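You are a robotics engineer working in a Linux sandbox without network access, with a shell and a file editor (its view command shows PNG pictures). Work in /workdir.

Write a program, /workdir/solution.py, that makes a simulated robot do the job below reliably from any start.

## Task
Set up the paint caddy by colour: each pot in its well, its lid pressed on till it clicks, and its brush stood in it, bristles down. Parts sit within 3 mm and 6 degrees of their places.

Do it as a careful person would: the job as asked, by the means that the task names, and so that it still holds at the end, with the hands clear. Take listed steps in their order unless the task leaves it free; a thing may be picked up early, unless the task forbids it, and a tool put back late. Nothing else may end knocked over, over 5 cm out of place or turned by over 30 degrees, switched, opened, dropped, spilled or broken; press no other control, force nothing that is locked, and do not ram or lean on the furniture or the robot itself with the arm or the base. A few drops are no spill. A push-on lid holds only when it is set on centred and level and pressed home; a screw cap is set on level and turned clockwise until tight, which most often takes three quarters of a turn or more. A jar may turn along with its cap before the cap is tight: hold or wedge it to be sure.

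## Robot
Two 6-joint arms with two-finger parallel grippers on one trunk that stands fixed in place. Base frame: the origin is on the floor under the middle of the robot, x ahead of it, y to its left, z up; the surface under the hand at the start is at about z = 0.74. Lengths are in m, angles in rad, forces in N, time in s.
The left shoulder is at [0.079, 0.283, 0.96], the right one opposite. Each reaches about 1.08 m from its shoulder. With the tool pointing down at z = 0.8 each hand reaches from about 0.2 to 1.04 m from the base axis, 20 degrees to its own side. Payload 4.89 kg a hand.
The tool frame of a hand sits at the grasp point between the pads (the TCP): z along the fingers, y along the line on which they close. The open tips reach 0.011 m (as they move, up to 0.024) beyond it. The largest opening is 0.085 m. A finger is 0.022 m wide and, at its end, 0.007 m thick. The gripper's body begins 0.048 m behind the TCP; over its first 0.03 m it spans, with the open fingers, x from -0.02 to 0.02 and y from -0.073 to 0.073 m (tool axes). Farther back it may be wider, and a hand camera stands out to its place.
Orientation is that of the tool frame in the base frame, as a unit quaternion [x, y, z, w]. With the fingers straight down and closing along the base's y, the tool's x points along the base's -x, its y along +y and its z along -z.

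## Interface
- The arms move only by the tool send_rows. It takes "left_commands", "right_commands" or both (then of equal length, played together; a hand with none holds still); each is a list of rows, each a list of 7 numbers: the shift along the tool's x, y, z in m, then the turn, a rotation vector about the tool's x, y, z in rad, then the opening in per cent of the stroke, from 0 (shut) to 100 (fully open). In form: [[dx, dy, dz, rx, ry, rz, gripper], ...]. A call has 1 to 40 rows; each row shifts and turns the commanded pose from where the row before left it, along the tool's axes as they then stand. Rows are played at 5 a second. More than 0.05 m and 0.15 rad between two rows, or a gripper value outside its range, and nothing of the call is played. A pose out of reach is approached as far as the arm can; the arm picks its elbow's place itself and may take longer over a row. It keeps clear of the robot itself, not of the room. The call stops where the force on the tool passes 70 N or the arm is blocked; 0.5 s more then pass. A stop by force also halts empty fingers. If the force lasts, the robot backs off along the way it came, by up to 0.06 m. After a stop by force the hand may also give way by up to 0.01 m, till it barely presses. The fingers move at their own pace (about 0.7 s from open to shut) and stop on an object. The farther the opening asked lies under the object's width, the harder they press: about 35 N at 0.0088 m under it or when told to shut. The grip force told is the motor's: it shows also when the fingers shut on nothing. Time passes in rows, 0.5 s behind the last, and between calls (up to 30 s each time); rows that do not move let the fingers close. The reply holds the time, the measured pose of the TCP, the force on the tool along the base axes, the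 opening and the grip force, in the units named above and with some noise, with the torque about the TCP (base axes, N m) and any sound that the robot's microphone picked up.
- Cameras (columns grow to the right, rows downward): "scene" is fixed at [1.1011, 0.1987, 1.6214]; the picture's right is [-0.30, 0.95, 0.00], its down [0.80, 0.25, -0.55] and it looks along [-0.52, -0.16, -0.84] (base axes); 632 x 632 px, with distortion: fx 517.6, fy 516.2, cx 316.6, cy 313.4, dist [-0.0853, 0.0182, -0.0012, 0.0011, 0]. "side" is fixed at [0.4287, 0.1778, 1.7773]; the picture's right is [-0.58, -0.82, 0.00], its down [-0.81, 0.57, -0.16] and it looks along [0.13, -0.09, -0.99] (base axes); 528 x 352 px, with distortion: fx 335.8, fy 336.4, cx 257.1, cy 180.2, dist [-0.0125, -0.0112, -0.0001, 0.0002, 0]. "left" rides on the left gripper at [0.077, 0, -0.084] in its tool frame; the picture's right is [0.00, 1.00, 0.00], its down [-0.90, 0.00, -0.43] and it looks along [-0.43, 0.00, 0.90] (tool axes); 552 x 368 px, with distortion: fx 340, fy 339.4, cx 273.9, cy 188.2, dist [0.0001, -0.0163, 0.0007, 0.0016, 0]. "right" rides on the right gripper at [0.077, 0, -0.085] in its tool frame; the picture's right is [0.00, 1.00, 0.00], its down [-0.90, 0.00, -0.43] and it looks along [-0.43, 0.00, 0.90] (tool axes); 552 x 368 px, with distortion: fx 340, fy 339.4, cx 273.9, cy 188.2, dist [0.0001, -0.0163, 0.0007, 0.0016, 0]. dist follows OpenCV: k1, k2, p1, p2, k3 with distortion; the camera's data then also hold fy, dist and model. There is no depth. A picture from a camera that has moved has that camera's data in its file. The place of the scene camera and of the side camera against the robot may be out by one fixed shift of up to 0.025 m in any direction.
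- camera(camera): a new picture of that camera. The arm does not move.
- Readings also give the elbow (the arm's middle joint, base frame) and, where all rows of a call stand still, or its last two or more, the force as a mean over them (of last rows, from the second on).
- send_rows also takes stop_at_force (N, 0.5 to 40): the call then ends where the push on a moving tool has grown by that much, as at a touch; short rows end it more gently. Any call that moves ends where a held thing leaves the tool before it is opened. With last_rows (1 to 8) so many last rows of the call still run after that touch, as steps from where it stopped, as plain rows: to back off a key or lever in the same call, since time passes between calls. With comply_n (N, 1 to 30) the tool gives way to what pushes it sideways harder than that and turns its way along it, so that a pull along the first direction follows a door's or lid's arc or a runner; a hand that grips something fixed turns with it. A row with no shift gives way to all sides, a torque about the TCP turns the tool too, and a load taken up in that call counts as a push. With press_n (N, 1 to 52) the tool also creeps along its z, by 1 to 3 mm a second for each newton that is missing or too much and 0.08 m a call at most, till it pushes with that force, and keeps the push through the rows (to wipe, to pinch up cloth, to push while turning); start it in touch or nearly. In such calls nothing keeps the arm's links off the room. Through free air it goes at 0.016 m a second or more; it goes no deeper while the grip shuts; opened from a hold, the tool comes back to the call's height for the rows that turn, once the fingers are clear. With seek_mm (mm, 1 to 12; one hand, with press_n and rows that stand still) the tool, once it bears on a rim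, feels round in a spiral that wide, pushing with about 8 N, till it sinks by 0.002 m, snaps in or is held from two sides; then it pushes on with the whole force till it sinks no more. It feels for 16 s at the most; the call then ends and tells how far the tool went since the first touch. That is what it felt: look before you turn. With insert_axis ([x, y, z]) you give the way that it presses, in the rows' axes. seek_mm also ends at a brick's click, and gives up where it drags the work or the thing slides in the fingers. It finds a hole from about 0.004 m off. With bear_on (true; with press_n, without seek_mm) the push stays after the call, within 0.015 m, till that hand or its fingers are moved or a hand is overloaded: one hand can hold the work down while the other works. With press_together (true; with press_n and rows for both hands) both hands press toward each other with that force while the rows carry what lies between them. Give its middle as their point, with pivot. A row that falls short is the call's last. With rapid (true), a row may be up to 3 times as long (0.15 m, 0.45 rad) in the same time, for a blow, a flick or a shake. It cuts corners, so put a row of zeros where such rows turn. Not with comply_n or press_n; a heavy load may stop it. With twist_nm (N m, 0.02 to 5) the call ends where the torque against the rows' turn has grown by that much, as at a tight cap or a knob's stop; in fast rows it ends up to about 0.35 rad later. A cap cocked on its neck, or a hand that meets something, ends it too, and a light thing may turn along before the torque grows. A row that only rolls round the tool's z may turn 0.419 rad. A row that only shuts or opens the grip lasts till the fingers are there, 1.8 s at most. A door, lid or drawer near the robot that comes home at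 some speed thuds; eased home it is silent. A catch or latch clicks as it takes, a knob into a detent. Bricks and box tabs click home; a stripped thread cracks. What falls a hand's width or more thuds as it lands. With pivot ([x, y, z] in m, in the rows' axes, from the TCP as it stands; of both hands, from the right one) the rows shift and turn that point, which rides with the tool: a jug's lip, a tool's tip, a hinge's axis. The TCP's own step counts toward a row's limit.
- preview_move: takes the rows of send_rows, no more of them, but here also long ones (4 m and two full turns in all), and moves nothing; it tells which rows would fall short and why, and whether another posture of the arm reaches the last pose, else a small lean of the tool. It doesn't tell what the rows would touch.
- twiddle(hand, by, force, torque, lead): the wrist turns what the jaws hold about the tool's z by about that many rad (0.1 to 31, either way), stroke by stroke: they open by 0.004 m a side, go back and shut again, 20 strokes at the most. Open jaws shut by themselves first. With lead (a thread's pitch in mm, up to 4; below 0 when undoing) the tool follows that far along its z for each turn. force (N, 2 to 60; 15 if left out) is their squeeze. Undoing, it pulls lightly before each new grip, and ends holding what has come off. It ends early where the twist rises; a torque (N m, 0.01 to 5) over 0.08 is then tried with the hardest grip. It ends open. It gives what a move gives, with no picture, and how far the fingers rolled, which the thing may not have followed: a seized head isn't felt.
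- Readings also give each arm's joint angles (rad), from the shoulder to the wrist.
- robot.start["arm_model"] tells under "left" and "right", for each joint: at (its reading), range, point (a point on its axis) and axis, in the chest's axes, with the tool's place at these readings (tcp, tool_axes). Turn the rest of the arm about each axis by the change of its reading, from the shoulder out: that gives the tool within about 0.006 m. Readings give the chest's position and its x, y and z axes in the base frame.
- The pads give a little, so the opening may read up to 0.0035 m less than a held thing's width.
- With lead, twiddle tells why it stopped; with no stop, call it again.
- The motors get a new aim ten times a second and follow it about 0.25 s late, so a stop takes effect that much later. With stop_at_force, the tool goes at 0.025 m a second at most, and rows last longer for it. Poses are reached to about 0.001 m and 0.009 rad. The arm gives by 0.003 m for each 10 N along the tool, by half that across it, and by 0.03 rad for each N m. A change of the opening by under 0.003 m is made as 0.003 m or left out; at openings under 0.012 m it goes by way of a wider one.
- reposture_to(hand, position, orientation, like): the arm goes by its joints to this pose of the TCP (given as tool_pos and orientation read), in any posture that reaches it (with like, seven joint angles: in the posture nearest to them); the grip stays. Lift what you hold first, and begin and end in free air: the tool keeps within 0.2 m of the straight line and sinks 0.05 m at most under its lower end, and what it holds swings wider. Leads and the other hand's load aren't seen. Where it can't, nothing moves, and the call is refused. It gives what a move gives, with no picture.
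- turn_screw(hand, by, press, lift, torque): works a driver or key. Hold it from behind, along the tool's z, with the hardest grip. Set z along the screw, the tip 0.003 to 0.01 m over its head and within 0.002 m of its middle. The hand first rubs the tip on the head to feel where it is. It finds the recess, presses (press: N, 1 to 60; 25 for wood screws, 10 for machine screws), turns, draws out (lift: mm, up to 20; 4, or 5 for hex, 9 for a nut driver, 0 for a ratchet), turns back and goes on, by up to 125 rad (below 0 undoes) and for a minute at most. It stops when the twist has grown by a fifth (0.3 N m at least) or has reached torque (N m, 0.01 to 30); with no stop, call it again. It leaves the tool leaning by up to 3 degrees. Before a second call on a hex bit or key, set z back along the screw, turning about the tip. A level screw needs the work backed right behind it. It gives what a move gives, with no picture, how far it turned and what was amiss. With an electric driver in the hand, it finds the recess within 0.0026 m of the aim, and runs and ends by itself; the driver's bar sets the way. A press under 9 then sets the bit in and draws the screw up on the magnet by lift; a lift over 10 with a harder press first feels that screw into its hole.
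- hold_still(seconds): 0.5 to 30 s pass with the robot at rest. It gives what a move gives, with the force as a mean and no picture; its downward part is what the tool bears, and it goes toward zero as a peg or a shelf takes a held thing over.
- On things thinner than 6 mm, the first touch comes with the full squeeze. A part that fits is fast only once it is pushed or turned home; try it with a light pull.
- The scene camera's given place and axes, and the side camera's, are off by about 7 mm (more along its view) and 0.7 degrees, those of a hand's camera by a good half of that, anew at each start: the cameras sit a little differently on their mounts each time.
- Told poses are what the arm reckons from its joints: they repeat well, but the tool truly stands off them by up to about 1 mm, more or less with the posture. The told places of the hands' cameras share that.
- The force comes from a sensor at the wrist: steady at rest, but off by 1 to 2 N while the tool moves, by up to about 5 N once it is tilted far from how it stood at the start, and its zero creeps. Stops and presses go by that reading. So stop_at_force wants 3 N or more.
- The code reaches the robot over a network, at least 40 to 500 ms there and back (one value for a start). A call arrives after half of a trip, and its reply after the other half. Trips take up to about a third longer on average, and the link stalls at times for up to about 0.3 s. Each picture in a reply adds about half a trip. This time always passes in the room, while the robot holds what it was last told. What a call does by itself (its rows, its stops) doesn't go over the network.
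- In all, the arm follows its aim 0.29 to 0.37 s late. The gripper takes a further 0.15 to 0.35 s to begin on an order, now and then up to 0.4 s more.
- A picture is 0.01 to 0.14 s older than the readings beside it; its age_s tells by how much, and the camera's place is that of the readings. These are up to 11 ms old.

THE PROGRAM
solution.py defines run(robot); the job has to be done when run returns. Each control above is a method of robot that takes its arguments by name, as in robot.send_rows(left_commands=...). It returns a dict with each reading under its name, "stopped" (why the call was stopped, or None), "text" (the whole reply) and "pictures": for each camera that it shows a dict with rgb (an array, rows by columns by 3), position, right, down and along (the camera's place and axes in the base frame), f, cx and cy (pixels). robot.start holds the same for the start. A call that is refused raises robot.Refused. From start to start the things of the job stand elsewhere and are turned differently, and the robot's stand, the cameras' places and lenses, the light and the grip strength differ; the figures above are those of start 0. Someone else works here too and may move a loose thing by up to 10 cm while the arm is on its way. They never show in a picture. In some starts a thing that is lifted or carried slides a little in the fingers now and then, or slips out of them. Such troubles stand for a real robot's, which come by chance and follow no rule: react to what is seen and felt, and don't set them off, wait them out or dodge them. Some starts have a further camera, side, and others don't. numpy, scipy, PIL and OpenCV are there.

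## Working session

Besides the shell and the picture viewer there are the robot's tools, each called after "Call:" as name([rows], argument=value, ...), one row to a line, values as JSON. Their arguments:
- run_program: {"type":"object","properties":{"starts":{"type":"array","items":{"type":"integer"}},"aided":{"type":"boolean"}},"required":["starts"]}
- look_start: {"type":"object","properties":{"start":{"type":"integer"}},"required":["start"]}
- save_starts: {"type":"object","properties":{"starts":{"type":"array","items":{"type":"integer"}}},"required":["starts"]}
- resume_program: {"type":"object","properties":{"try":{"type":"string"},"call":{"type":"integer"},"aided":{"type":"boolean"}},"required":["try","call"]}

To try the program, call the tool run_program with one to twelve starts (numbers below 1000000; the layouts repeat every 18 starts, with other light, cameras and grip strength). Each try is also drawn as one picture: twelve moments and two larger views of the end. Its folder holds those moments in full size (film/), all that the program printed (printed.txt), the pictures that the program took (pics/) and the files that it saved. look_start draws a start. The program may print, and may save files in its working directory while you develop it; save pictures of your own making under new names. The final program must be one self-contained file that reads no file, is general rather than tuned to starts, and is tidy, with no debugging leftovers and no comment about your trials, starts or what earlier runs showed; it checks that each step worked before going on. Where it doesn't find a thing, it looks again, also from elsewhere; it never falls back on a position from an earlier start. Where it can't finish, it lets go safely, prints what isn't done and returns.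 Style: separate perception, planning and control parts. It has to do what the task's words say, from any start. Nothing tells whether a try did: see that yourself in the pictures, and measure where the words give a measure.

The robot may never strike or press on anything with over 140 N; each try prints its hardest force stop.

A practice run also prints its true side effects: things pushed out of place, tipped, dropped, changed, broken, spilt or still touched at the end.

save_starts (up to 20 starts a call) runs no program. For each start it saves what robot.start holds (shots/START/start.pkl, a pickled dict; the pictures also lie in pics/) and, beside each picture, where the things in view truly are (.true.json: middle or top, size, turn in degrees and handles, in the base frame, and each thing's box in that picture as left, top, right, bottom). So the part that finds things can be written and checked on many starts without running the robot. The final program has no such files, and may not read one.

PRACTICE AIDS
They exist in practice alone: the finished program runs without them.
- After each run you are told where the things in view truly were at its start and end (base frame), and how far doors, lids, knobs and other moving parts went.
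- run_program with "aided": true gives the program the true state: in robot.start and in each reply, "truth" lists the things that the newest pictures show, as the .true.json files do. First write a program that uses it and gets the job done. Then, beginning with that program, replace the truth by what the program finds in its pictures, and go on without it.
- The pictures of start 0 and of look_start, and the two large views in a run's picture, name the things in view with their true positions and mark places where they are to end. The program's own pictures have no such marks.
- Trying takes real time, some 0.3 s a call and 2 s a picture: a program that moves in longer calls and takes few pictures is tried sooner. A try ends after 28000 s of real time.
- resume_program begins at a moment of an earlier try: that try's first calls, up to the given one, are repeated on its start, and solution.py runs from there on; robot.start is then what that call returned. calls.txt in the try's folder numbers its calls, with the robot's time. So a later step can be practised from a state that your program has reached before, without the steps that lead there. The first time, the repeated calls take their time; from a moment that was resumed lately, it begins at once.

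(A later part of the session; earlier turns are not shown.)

View /workdir/out/scenes0.png

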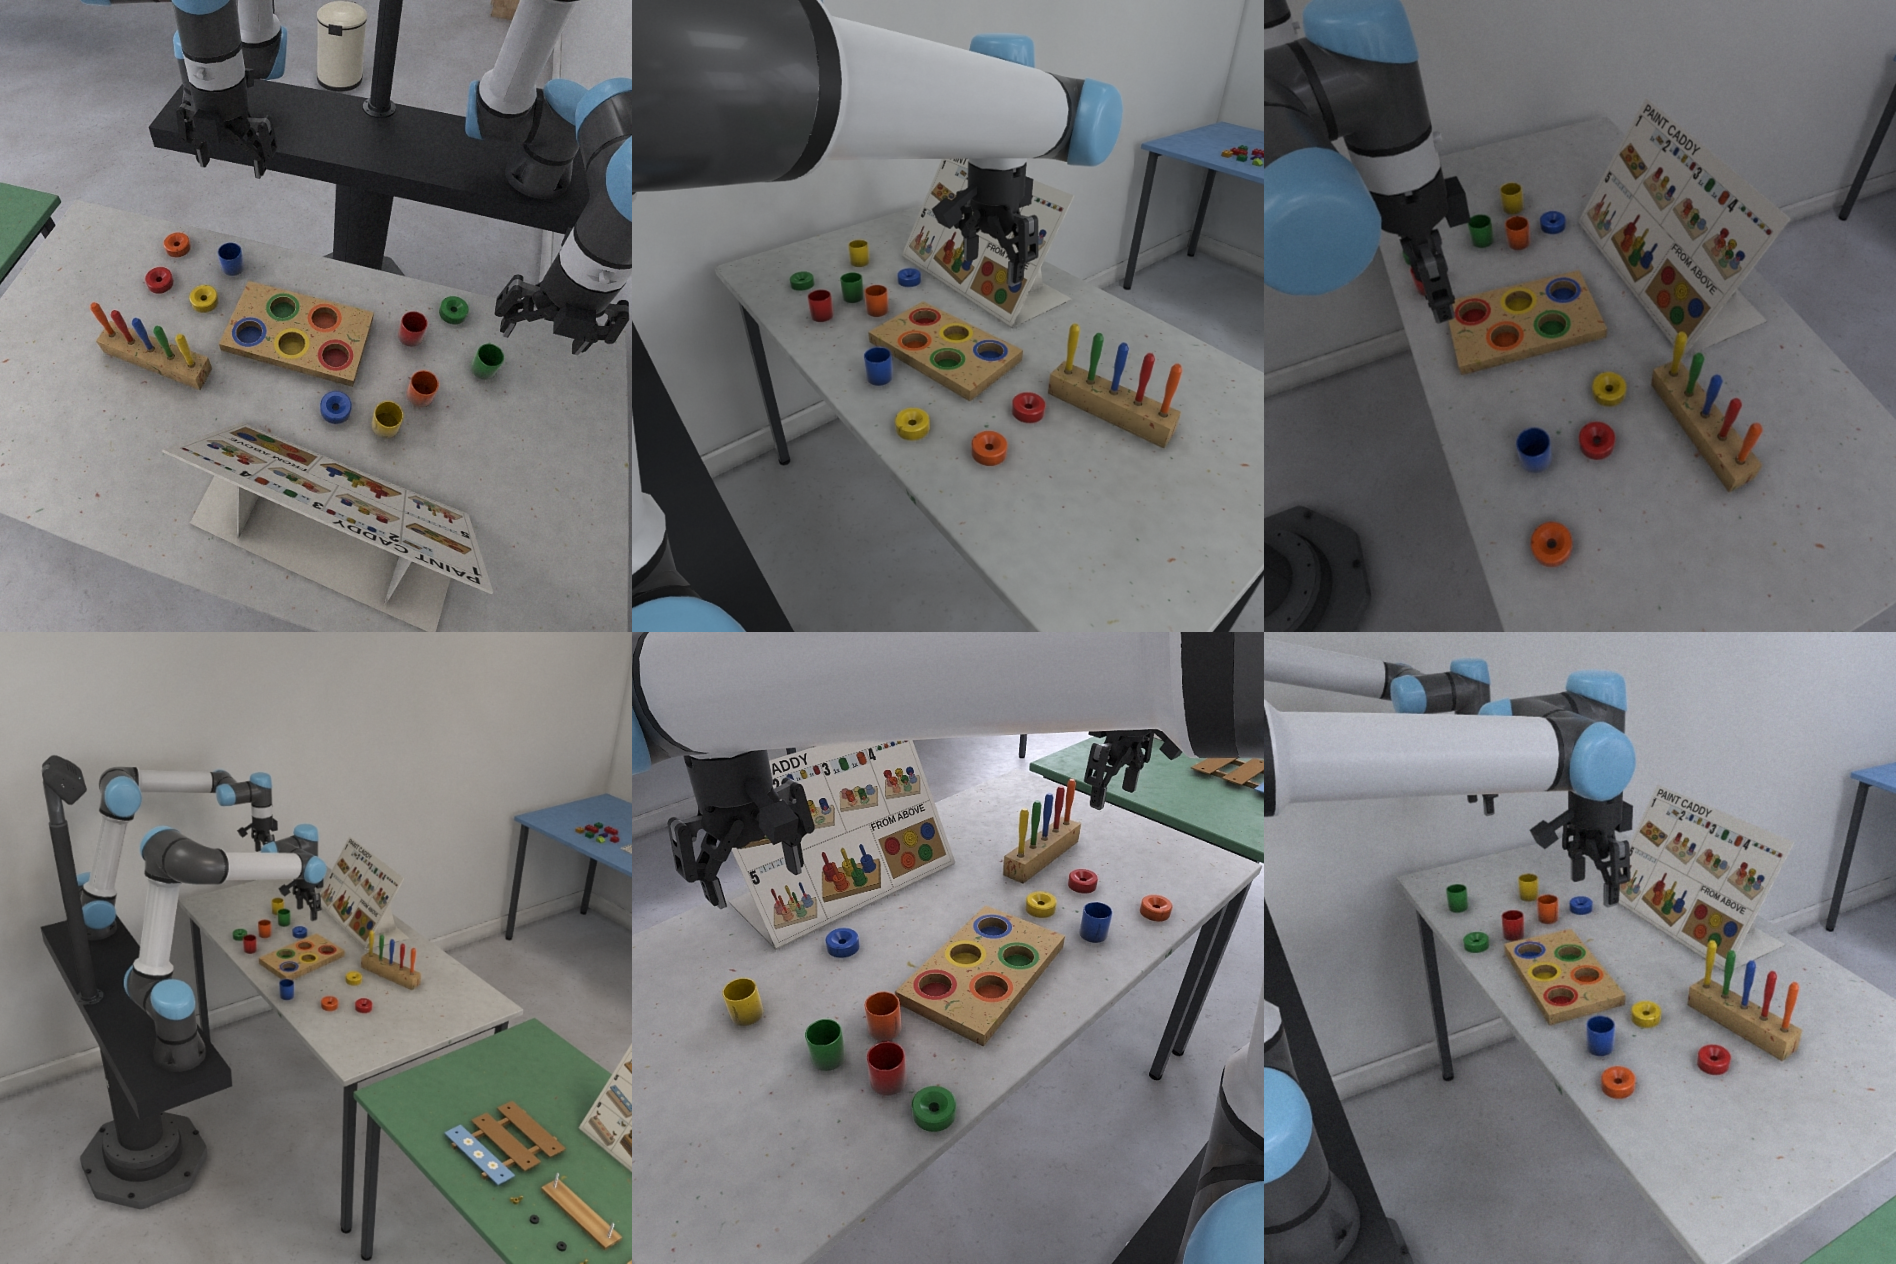

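View /workdir/out/scenes1.png

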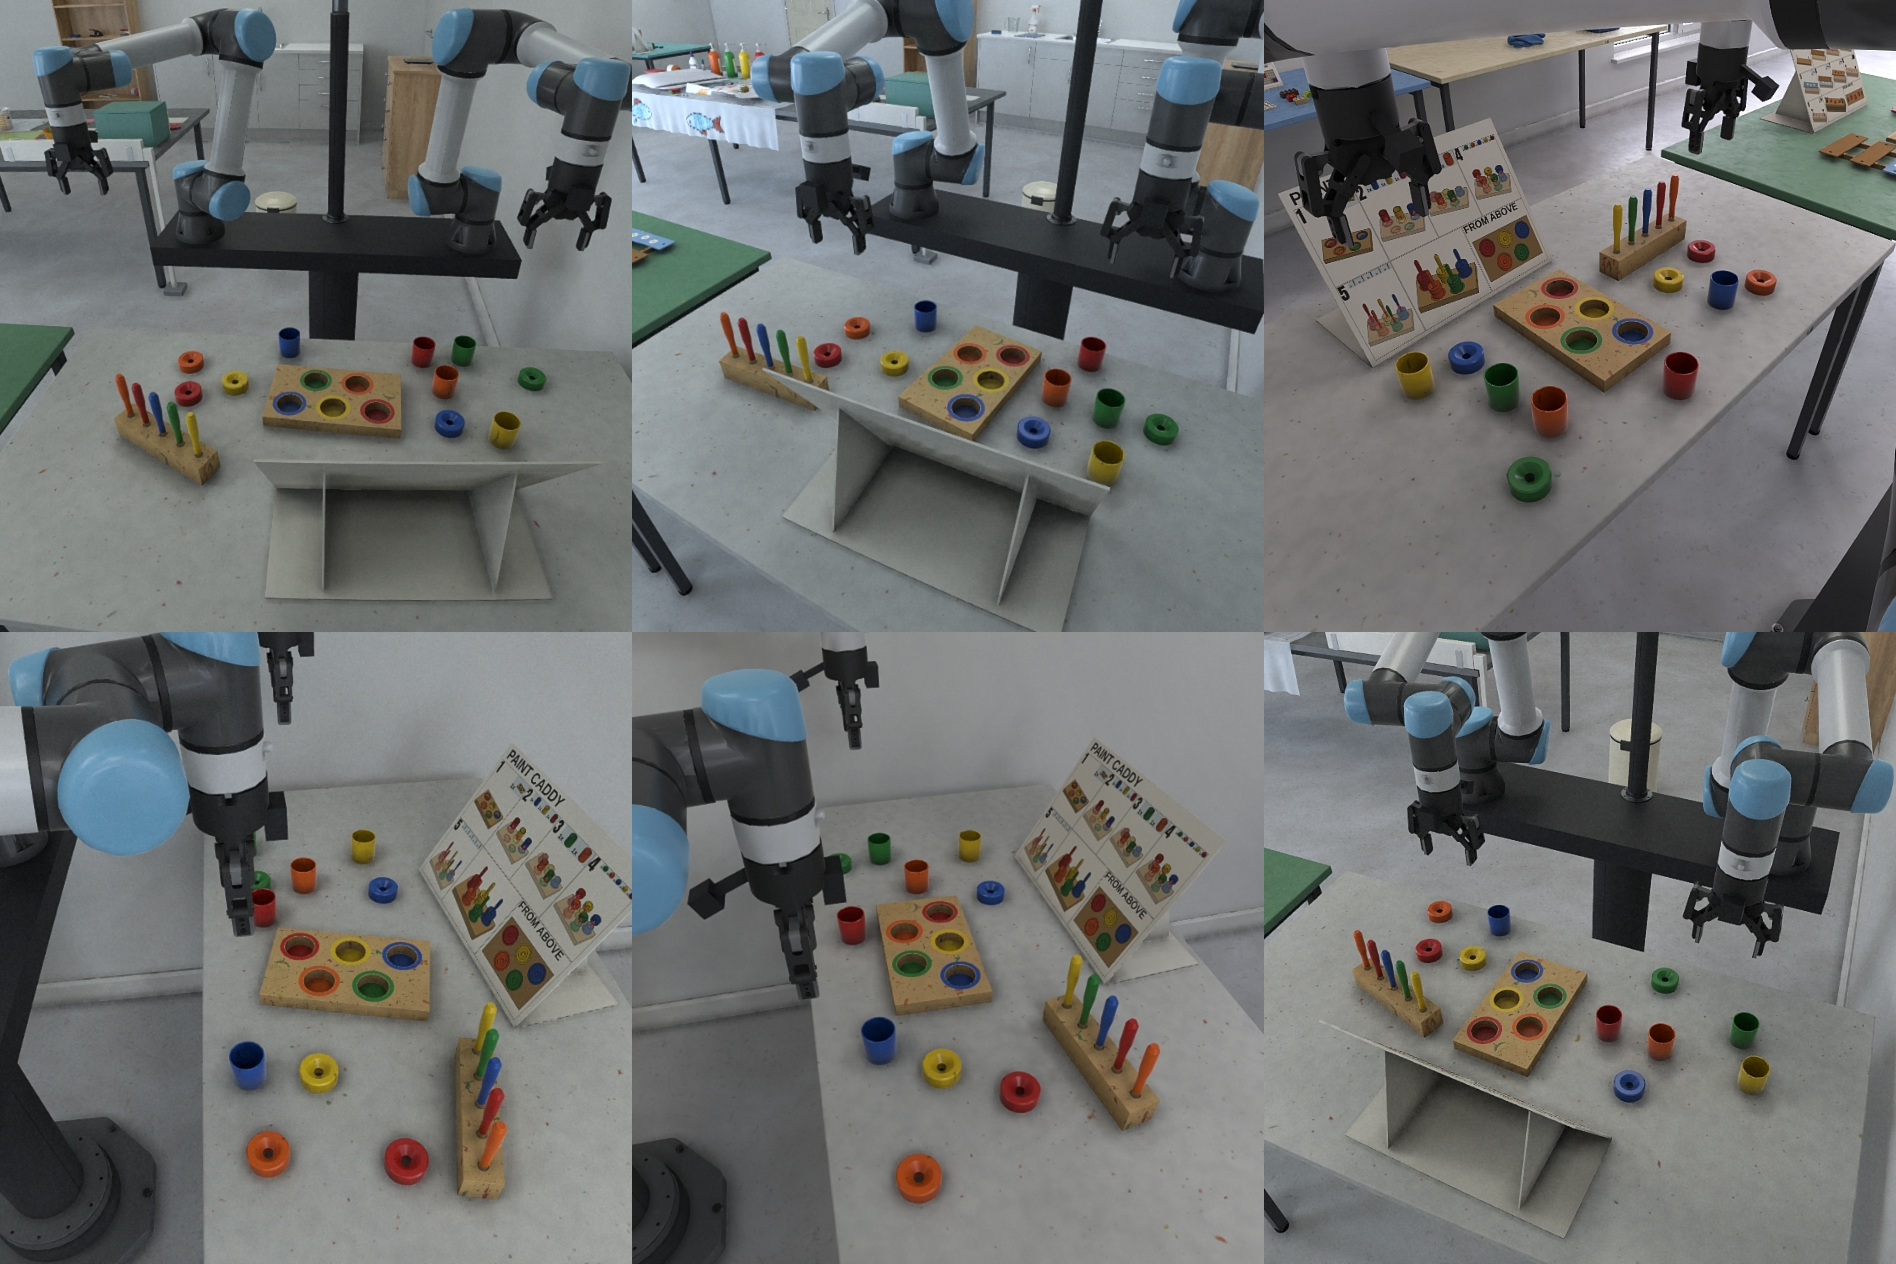

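View /workdir/out/scenes2.png

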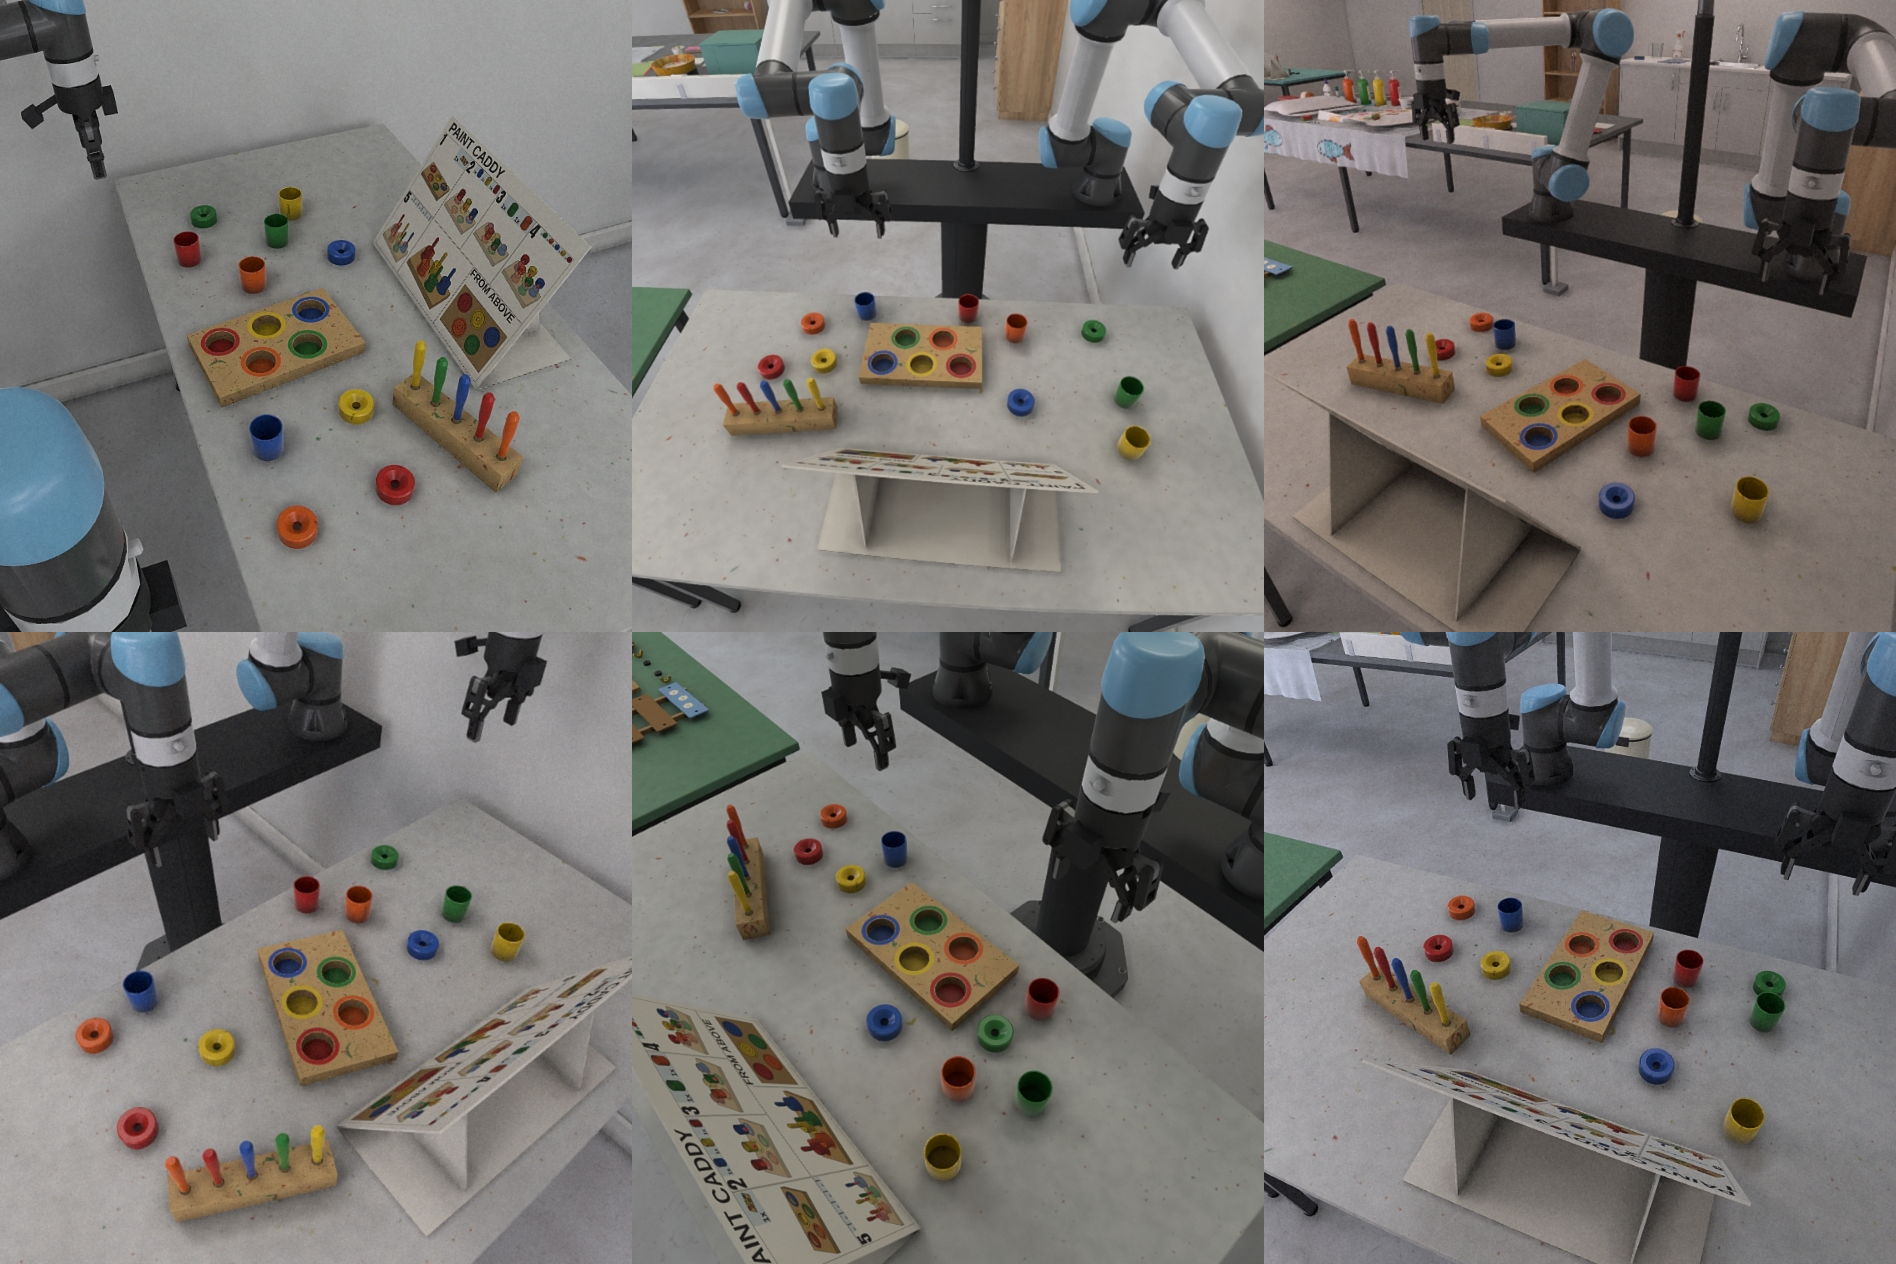

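```bash
cd /workdir; cat > dev/summ2.py <<'E'
import pickle, json, glob, numpy as np, cv2
ims=[];sd=[]
for s in range(18):
    d=pickle.load(open(f'shots/{s}/start.pkl','rb'))
    ims.append(d['pictures']['right']['rgb'][...,::-1])
    p=d['pictures']['side']; print(s,p['position'],p['along'],p['f'],p['rgb'].shape, d['pictures']['right']['f'],d['pictures']['right']['cx'],d['pictures']['right']['dist'], d['pictures']['left']['dist'])
    sd.append(cv2.resize(p['rgb'][...,::-1],(528,352)))
cv2.imwrite(f'out/rights.png',np.vstack([np.hstack(ims[3*r:3*r+3]) for r in range(4)]))
cv2.imwrite(f'out/sides.png',np.vstack([np.hstack(sd[3*r:3*r+3]) for r in range(4)]))
E
python3 dev/summ2.py
```

```text
0 [0.4287 0.1778 1.7773] [ 0.1282 -0.0904 -0.9876] 335.8 (352, 528, 3) 340.0 273.9 [ 0.0001 -0.0163  0.0007  0.0016  0.    ] [ 0.0001 -0.0163  0.0007  0.0016  0.    ]
1 [0.6213 0.0448 1.8597] [-0.0772  0.0074 -0.997 ] 400.0 (352, 528, 3) 340.0 273.9 [ 0.0001 -0.0163  0.0007  0.0016  0.    ] [ 0.0001 -0.0163  0.0007  0.0016  0.    ]
2 [0.441  0.0348 1.728 ] [ 0.3537 -0.0095 -0.9353] 478.3 (352, 528, 3) 340.0 273.9 [ 0.0001 -0.0163  0.0007  0.0016  0.    ] [ 0.0001 -0.0163  0.0007  0.0016  0.    ]
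3 [0.4049 0.0652 1.7253] [ 0.3269 -0.0868 -0.9411] 477.7 (352, 528, 3) 340.0 273.9 [ 0.0001 -0.0163  0.0007  0.0016  0.    ] [ 0.0001 -0.0163  0.0007  0.0016  0.    ]
4 [0.5318 0.1473 1.7896] [ 0.0586  0.0465 -0.9972] 346.4 (352, 528, 3) 340.0 273.9 [ 0.0001 -0.0163  0.0007  0.0016  0.    ] [ 0.0001 -0.0163  0.0007  0.0016  0.    ]
5 [0.3545 0.0123 1.7798] [ 0.2885 -0.0139 -0.9574] 401.6 (352, 528, 3) 340.0 273.9 [ 0.0001 -0.0163  0.0007  0.0016  0.    ] [ 0.0001 -0.0163  0.0007  0.0016  0.    ]
6 [ 0.4057 -0.0907  1.9061] [ 0.244   0.1368 -0.9601] 450.0 (352, 528, 3) 340.0 273.9 [ 0.0001 -0.0163  0.0007  0.0016  0.    ] [ 0.0001 -0.0163  0.0007  0.0016  0.    ]
7 [ 0.3049 -0.0287  1.774 ] [ 0.3184  0.1135 -0.9411] 478.3 (352, 528, 3) 340.0 273.9 [ 0.0001 -0.0163  0.0007  0.0016  0.    ] [ 0.0001 -0.0163  0.0007  0.0016  0.    ]
8 [0.4522 0.1856 1.7302] [ 0.1978 -0.025  -0.9799] 460.9 (352, 528, 3) 340.0 273.9 [ 0.0001 -0.0163  0.0007  0.0016  0.    ] [ 0.0001 -0.0163  0.0007  0.0016  0.    ]
9 [0.4519 0.1473 1.7917] [ 0.1151 -0.0556 -0.9918] 319.3 (352, 528, 3) 340.0 273.9 [ 0.0001 -0.0163  0.0007  0.0016  0.    ] [ 0.0001 -0.0163  0.0007  0.0016  0.    ]
10 [ 0.6134 -0.0685  1.7929] [ 0.1266  0.1051 -0.9864] 330.3 (352, 528, 3) 340.0 273.9 [ 0.0001 -0.0163  0.0007  0.0016  0.    ] [ 0.0001 -0.0163  0.0007  0.0016  0.    ]
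11 [0.4452 0.2904 1.7629] [ 0.1073 -0.175  -0.9787] 309.2 (352, 528, 3) 340.0 273.9 [ 0.0001 -0.0163  0.0007  0.0016  0.    ] [ 0.0001 -0.0163  0.0007  0.0016  0.    ]
12 [ 0.2527 -0.0301  2.2378] [ 0.3385 -0.0624 -0.9389] 478.3 (352, 528, 3) 340.0 273.9 [ 0.0001 -0.0163  0.0007  0.0016  0.    ] [ 0.0001 -0.0163  0.0007  0.0016  0.    ]
13 [0.479  0.1026 1.7832] [ 0.2552 -0.0864 -0.963 ] 455.4 (352, 528, 3) 340.0 273.9 [ 0.0001 -0.0163  0.0007  0.0016  0.    ] [ 0.0001 -0.0163  0.0007  0.0016  0.    ]
14 [0.4219 0.0631 2.3027] [ 0.2606  0.0196 -0.9652] 478.3 (352, 528, 3) 340.0 273.9 [ 0.0001 -0.0163  0.0007  0.0016  0.    ] [ 0.0001 -0.0163  0.0007  0.0016  0.    ]
15 [-0.1758 -1.1692  1.8016] [ 0.5236  0.6327 -0.5705] 478.3 (352, 528, 3) 340.0 273.9 [ 0.0001 -0.0163  0.0007  0.0016  0.    ] [ 0.0001 -0.0163  0.0007  0.0016  0.    ]
16 [ 0.0284 -0.8963  2.073 ] [ 0.3631  0.5808 -0.7286] 478.3 (352, 528, 3) 340.0 273.9 [ 0.0001 -0.0163  0.0007  0.0016  0.    ] [ 0.0001 -0.0163  0.0007  0.0016  0.    ]
17 [ 0.4558 -0.0159  1.7363] [ 0.2336 -0.0117 -0.9723] 424.0 (352, 528, 3) 340.0 273.9 [ 0.0001 -0.0163  0.0007  0.0016  0.    ] [ 0.0001 -0.0163  0.0007  0.0016  0.    ]
```

View /workdir/out/rights.png

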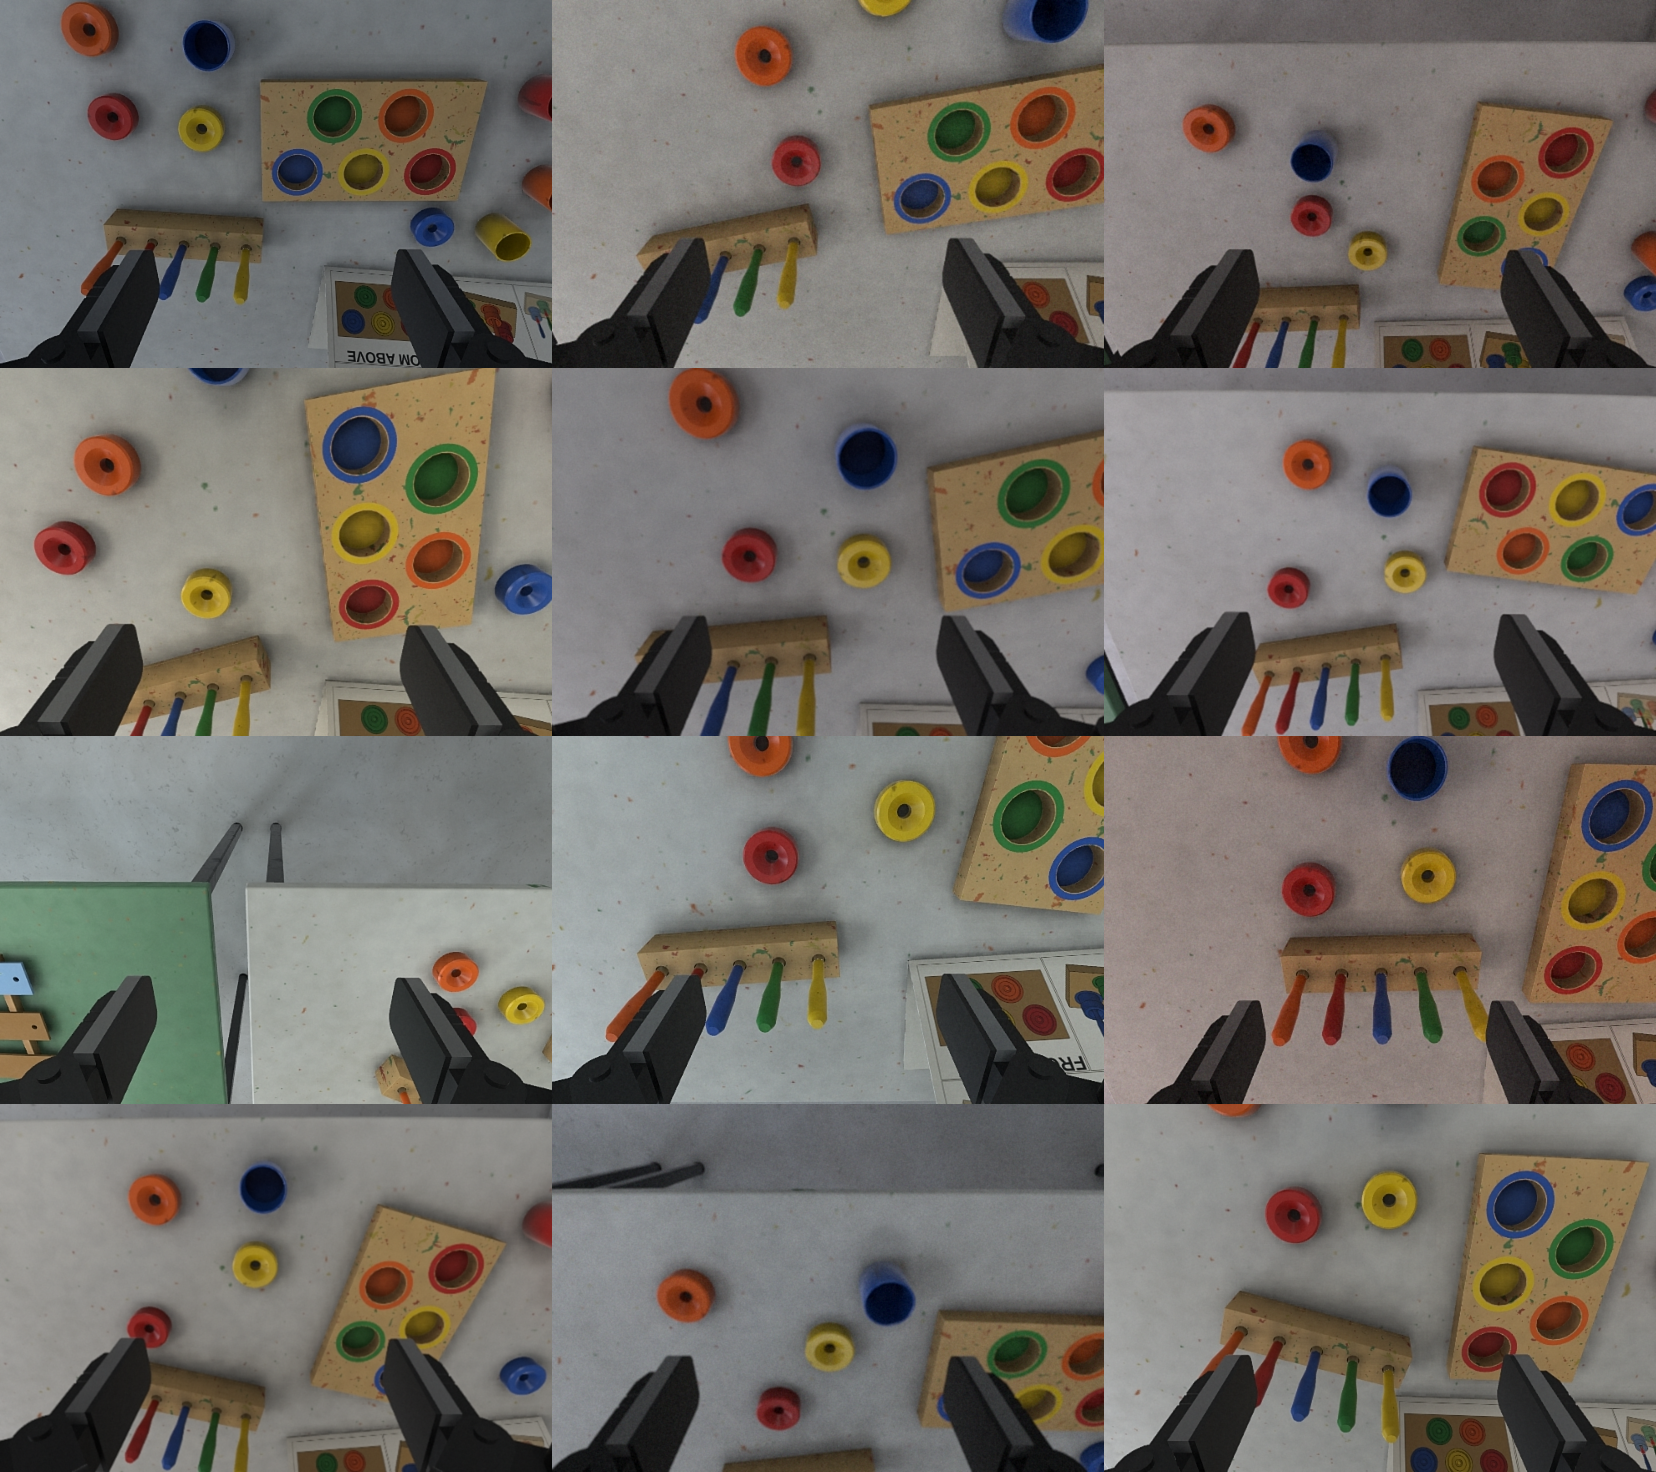

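```bash
cd /workdir; cat > dev/xlib.py <<'E'
import numpy as np, pickle, time
from scipy.spatial.transform import Rotation as Rot
DOWN=np.diag([-1.,1.,-1.])
def ori(yaw=0.,pitch=0.):
    return Rot.from_euler('z',yaw).as_matrix()@DOWN@Rot.from_euler('y',pitch).as_matrix()
class X:
    def __init__(s,robot):
        s.r=robot; s.last=robot.start; s.log=[('start',robot.start)]
        s.grip={h:min(100,robot.start[h+'_width']/0.085*100) for h in('left','right')}
    def pose(s,h):
        return np.array(s.last[h+'_tool_pos']),Rot.from_quat(s.last[h+'_orientation']).as_matrix()
    def rows(s,h,p,R=None,g=None,step=0.045,tail=0):
        p0,R0=s.pose(h); R=R0 if R is None else R; p=np.array(p,float)
        if g is not None: s.grip[h]=g
        rv=Rot.from_matrix(R0.T@R).as_rotvec()
        n=int(max(1,np.ceil(np.linalg.norm(p-p0)/step),np.ceil(np.linalg.norm(rv)/0.14)))
        out=[];Rc=R0
        for i in range(n):
            out.append([*map(float,Rc.T@(p-p0)/n),*map(float,rv/n),s.grip[h]]); Rc=Rc@Rot.from_rotvec(rv/n).as_matrix()
        return out+[[0,0,0,0,0,0,s.grip[h]]]*tail
    def send(s,h,rows,**k):
        s.last=s.r.send_rows(**{h+'_commands':rows},**k); s.log.append(('send',s.last)); return s.last
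    def move(s,h,p,R=None,g=None,step=0.045,tail=0,**k):
        r=s.send(h,s.rows(h,p,R,g,step,tail),**k)
        print('move',h,np.round(p,4),'err mm',np.round((s.pose(h)[0]-p)*1e3,1),'rot',None if R is None else np.round(Rot.from_matrix(R.T@s.pose(h)[1]).as_rotvec(),4),r['stopped'],list(r.get('pictures',{})),'t',r['time'],'F',r[h+'_ft_force'],'w',r[h+'_width'],r[h+'_grasp_force'])
        return r
    def cam(s,c,tag=''):
        r=s.r.camera(camera=c); s.log.append(('cam '+c+' '+tag,r)); return r
    def save(s,n='log.pkl'): pickle.dump(s.log,open(n,'wb'))
E
cat > dev/x1.py <<'E'
def run(robot):
    x=X(robot)
    print(robot.start.keys()); print(robot.start.get('truth')[:2])
    print([a for a in dir(robot) if not a.startswith('_')])
    r=x.move('left',[0.6,0.5,1.1],ori())
    print(r.keys()); print(r['text'])
    r=x.move('right',[0.72,0.05,1.0],ori(0,-0.6))
    r=x.cam('right'); print(r.keys()); print(r['text'])
    x.move('right',[0.72,0.15,1.0],ori(0,-0.6)); x.cam('right')
    x.move('right',[0.6,0.0,0.95],ori(0,0.2)); x.cam('right')
    x.move('right',[0.6,0.0,0.86],ori(0,0.)); x.cam('right')
    x.move('right',[0.59,-0.213,0.86],ori(0,0.)); x.cam('right')
    x.move('right',[0.59,-0.213,0.80],ori(0,0.)); x.cam('right')
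    x.move('right',[0.59,-0.213,0.86],ori(0,0.));
    x.move('right',[0.489,-0.19,0.84],ori(0,0.)); x.cam('right')
    x.move('right',[0.64,-0.25,0.88],ori(0,-0.7)); x.cam('right')
    x.move('right',[0.6,-0.25,1.0],ori(0,0)); x.cam('scene')
    x.save()
E
cat dev/xlib.py dev/x1.py > solution.py
```

```text
(no output)
```

Call:
run_program(starts=[0], aided=true)

```text
start 0: the program ran to its end; ended at 18 s after 20 calls; force stops 0; side effects: none; picture: runs/002_start0/film.png
truly, at the start (base frame, m): paint caddy middle [0.61, 0.0, 0.753], turned -90.0 degrees; red paint pot middle [0.549, 0.217, 0.767], turned -107.0 degrees; red chubby brush middle [0.745, -0.291, 0.817], turned -95.0 degrees; yellow paint pot middle [0.748, 0.211, 0.767], turned -67.0 degrees; yellow chubby brush middle [0.755, -0.159, 0.817], turned -95.0 degrees; blue paint pot middle [0.489, -0.19, 0.767], turned -159.0 degrees; blue chubby brush middle [0.748, -0.247, 0.817], turned -95.0 degrees; orange paint pot middle [0.671, 0.26, 0.767], turned -9.0 degrees; orange chubby brush middle [0.741, -0.334, 0.817], turned -95.0 degrees; green paint pot middle [0.579, 0.368, 0.767], turned 83.0 degrees; green chubby brush middle [0.752, -0.203, 0.817], turned -95.0 degrees; red funnel lid middle [0.574, -0.325, 0.751], turned -125.0 degrees; yellow funnel lid middle [0.59, -0.213, 0.751], turned 164.0 degrees; blue funnel lid middle [0.743, 0.116, 0.751], turned -13.0 degrees; orange funnel lid middle [0.472, -0.332, 0.751], turned 6.0 degrees; green funnel lid middle [0.466, 0.29, 0.751], turned -84.0 degrees
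truly, at the end (base frame, m): paint caddy middle [0.61, 0.0, 0.753], turned -90.0 degrees; red paint pot middle [0.549, 0.217, 0.767], turned -107.0 degrees; red chubby brush middle [0.745, -0.291, 0.817], turned -95.0 degrees; yellow paint pot middle [0.748, 0.211, 0.767], turned -67.0 degrees; yellow chubby brush middle [0.755, -0.159, 0.817], turned -95.0 degrees; blue paint pot middle [0.489, -0.19, 0.767], turned -159.0 degrees; blue chubby brush middle [0.748, -0.247, 0.817], turned -95.0 degrees; orange paint pot middle [0.671, 0.26, 0.767], turned -9.0 degrees; orange chubby brush middle [0.741, -0.334, 0.817], turned -95.0 degrees; green paint pot middle [0.579, 0.368, 0.767], turned 83.0 degrees; green chubby brush middle [0.752, -0.203, 0.817], turned -95.0 degrees; red funnel lid middle [0.574, -0.325, 0.751], turned -125.0 degrees; yellow funnel lid middle [0.59, -0.213, 0.751], turned 164.0 degrees; blue funnel lid middle [0.743, 0.116, 0.751], turned -13.0 degrees; orange funnel lid middle [0.472, -0.332, 0.751], turned 6.0 degrees; green funnel lid middle [0.466, 0.29, 0.751], turned -84.0 degrees
eft_wrist_torque', 'left_width', 'left_grasp_force', 'left_joint angles', 'left_elbow', 'right_tool_pos', 'right_orientation', 'right_ft_force', 'right_wrist_torque', 'right_width', 'right_grasp_force', 'right_joint angles', 'right_elbow', "left joints allow a turn about the tool's z of", 'chest position', 'chest axes', 'truth', 'pictures'])
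time: 1.5
left_tool_pos: [0.6003, 0.5001, 1.0997]
left_orientation: [0.0, 1.0, -0.002, 0.001]
left_ft_force: [0.5, -0.3, 0.9]
left_wrist_torque: [0.09, 0.03, -0.03]
left_width: 0.0851
left_grasp_force: 0.0
left_joint angles: [-0.396, 0.093, 0.0, 1.585, 1.677, 1.567, -0.398]
left_elbow: [0.0991, 0.4289, 1.383]
right_tool_pos: [0.5478, -0.1188, 1.0969]
right_orientation: [0.0, 1.0, 0.0, 0.001]
right_ft_force: [-0.3, 0.7, 0.2]
right_wrist_torque: [-0.12, -0.04, 0.01]
right_width: 0.0851
right_grasp_force: 0.0
right_joint angles: [0.318, 0.159, 0.0, 1.517, 1.677, 1.571, 0.318]
right_elbow: [0.1222, -0.3921, 1.3801]
left joints allow a turn about the tool's z of: [2.618, -3.316]
chest position: [-0.0001, 0.0002, 0.96]
chest axes: [[1.0, 0.0001, 0.0], [-0.0001, 1.0, 0.0], [0.0, 0.0, 1.0]]
move right [0.72 0.05 1.  ] err mm [-0.4 -0.2  0.5] rot [-0.0044  0.0033 -0.0007] None [] t 3.4 F [-0.7, 1.5, 0.2] w 0.0851 0.0
dict_keys(['stopped', 'text', 'taken', 'truth', 'pictures'])
taken
move right [0.72 0.15 1.  ] err mm [ 0.9  0.1 -1.1] rot [ 0.0094 -0.003   0.0034] None [] t 4.8 F [-0.9, 0.9, 0.6] w 0.0851 0.1
move right [0.6  0.   0.95] err mm [ 0.5 -0.6  0.6] rot [-0.0038 -0.0036 -0.0024] None [] t 6.9 F [-0.4, -0.2, -0.6] w 0.0851 0.0
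move right [0.6  0.   0.86] err mm [-0.2  0.1 -0.6] rot [ 0.002  0.006 -0.004] None [] t 8.3 F [-0.4, 0.4, 0.0] w 0.0851 0.0
move right [ 0.59  -0.213  0.86 ] err mm [-0.1 -0.6 -0.6] rot [ 0.    -0.002 -0.004] None [] t 10.2 F [-0.7, 0.3, 0.4] w 0.0851 0.0
move right [ 0.59  -0.213  0.8  ] err mm [-0.5  0.5  0.8] rot [0.006 0.    0.004] None [] t 11.4 F [-0.3, 0.4, 0.3] w 0.0851 0.0
move right [ 0.59  -0.213  0.86 ] err mm [ 0.5 -0.5 -0.9] rot [-0.006  0.002  0.006] None [] t 12.7 F [0.1, 0.0, -1.0] w 0.0851 0.0
move right [ 0.489 -0.19   0.84 ] err mm [-0.8 -0.7  0.2] rot [-0.004 -0.004 -0.004] None [] t 14.1 F [-0.2, 0.3, 0.3] w 0.0851 0.1
move right [ 0.64 -0.25  0.88] err mm [0.1 0.7 0.9] rot [ 0.0005  0.0084 -0.0044] None [] t 16.0 F [-1.2, 1.6, 0.1] w 0.0851 0.3
move right [ 0.6  -0.25  1.  ] err mm [-0.9 -0.1 -0.6] rot [ 0.    -0.01   0.002] None [] t 17.8 F [-0.1, 0.2, -0.4] w 0.0851 0.1
```

```bash
cd /workdir; ls -R runs/002_start0; head -c 2500 runs/002_start0/printed.txt; cat runs/002_start0/calls.txt | cut -c1-200; cat > dev/mont.py <<'E'
import sys,cv2,numpy as np
out=sys.argv[1]; cols=int(sys.argv[2]); sc=float(sys.argv[3])
ims=[]
for f in sys.argv[4:]:
    im=cv2.imread(f); im=cv2.resize(im,None,fx=sc,fy=sc,interpolation=cv2.INTER_CUBIC if sc>1 else cv2.INTER_AREA)
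    cv2.putText(im,'/'.join(f.split('/')[-3::2]),(4,14),0,0.45,(0,255,255),1); ims.append(im)
h=max(i.shape[0] for i in ims); w=max(i.shape[1] for i in ims)
ims=[cv2.copyMakeBorder(i,0,h-i.shape[0],0,w-i.shape[1],0) for i in ims]
while len(ims)%cols: ims.append(np.zeros_like(ims[0]))
cv2.imwrite(out,np.vstack([np.hstack(ims[i:i+cols]) for i in range(0,len(ims),cols)]))
E
python3 dev/mont.py out/m.png 2 1.7 $(ls runs/002_start0/pics/*right.png | tail -n 8)
```

```text
runs/002_start0:
calls.txt
film
film.png
log.pkl
pics
printed.txt
solution.py

runs/002_start0/film:
00_0s.png
01_0s.png
02_7s.png
03_7s.png
04_13s.png
05_13s.png
06_18s.png
07_18s.png
08_18s.png
09_18s.png
10_18s.png
11_18s.png

runs/002_start0/pics:
000_left.json
000_left.png
000_right.json
000_right.png
000_scene.json
000_scene.png
000_side.json
000_side.png
003_right.json
003_right.png
005_right.json
005_right.png
008_right.json
008_right.png
010_right.json
010_right.png
012_right.json
012_right.png
014_right.json
014_right.png
018_right.json
018_right.png
020_right.json
020_right.png
023_scene.json
023_scene.png
dict_keys(['stopped', 'text', 'time', 'left_tool_pos', 'left_orientation', 'left_ft_force', 'left_wrist_torque', 'left_width', 'left_grasp_force', 'left_joint angles', 'left_elbow', 'right_tool_pos', 'right_orientation', 'right_ft_force', 'right_wrist_torque', 'right_width', 'right_grasp_force', 'right_joint angles', 'right_elbow', 'chest position', 'chest axes', 'truth', 'pictures', 'arm_model'])
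[{'name': 'paint caddy', 'centre': [0.61, 0.0, 0.753], 'size': [0.27, 0.16, 0.026], 'yaw': -90.0, 'tilt': 0, 'foot_top_z': [0.74, 0.766]}, {'name': 'red paint pot', 'centre': [0.549, 0.217, 0.767], 'size': [0.05, 0.05, 0.055], 'yaw': -107.0, 'tilt': 0, 'foot_top_z': [0.74, 0.795]}]
['Refused', 'start']
move left [0.6 0.5 1.1] err mm [ 0.3  0.1 -0.3] rot [ 0.004 -0.002  0.   ] None [] t 1.5 F [0.5, -0.3, 0.9] w 0.0851 0.0
dict_keys(['stopped', 'text', 'time', 'left_tool_pos', 'left_orientation', 'left_ft_force', 'left_wrist_torque', 'left_width', 'left_grasp_force', 'left_joint angles', 'left_elbow', 'right_tool_pos', 'right_orientation', 'right_ft_force', 'right_wrist_torque', 'right_width', 'right_grasp_force', 'right_joint angles', 'right_elbow', "left joints allow a turn about the tool's z of", 'chest position', 'chest axes', 'truth', 'pictures'])
time: 1.5
left_tool_pos: [0.6003, 0.5001, 1.0997]
left_orientation: [0.0, 1.0, -0.002, 0.001]
left_ft_force: [0.5, -0.3, 0.9]
left_wrist_torque: [0.09, 0.03, -0.03]
left_width: 0.0851
left_grasp_force: 0.0
left_joint angles: [-0.396, 0.093, 0.0, 1.585, 1.677, 1.567, -0.398]
left_elbow: [0.0991, 0.4289, 1.383]
right_tool_pos: [0.5478, -0.1188, 1.0969]
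right_orientation: [0.0, 1.0, 0.0, 0.001]
right_ft_force: [-0.3, 0.7, 0.2]
right_wrist_torque: [-0.12, -0.04, 0.01]
right_width: 0.0851
right_grasp_force: 0.0
right_joint angles: [0.318, 0.159, 0.0, 1.517, 1.677, 1.571, 0.318]
right_elbow: [0.1222, -0.3921, 1.3801]
left joints allow a turn about the tool's z of: [2.618, -3.316]
chest position: [-0.0001, 0.0002, 0.96]
chest axes: [[1.0, 0.0001, 0.0], [-0.0001, 1.0, 0.0], [0.0, 0.0, 1.0]]
move right [0.72 0.05 1.  ] err mm [-0.4 -0.2  0.5] rot [-0.0044  0.0033 -0.0007] None [] t 3.4 F [-0.7, 1.5, 0.2] w 0.0851 0.0
dict_keys(['stopped', 'text', 'taken', 'truth', 'pictures'])
taken
move right [0.72 0.15 1.  ] err mm [ 0.9  0.1 -1.1] rot [ 0.0094 -0.003   0.0034] None [] t 4.8 F [-0.9, 0.9, 0.6] w 0.0851 0.1
move right [0.6  0.   0.95] err mm [ 0.5 -0.6  0.6] rot [-0.0038 -0.0036 -0.0024] None [] t 6.9 F [-0.4, -0.2, -0.6] w 1 1.5 s send_rows
2 3.4 s send_rows
3 3.5 s camera
4 4.8 s send_rows
5 4.9 s camera
6 6.9 s send_rows
7 7.0 s camera
8 8.3 s send_rows
9 8.4 s camera
10 10.2 s send_rows
11 10.3 s camera
12 11.4 s send_rows
13 11.5 s camera
14 12.7 s send_rows
15 14.1 s send_rows
16 14.2 s camera
17 16.0 s send_rows
18 16.1 s camera
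19 17.8 s send_rows
20 17.9 s camera
```

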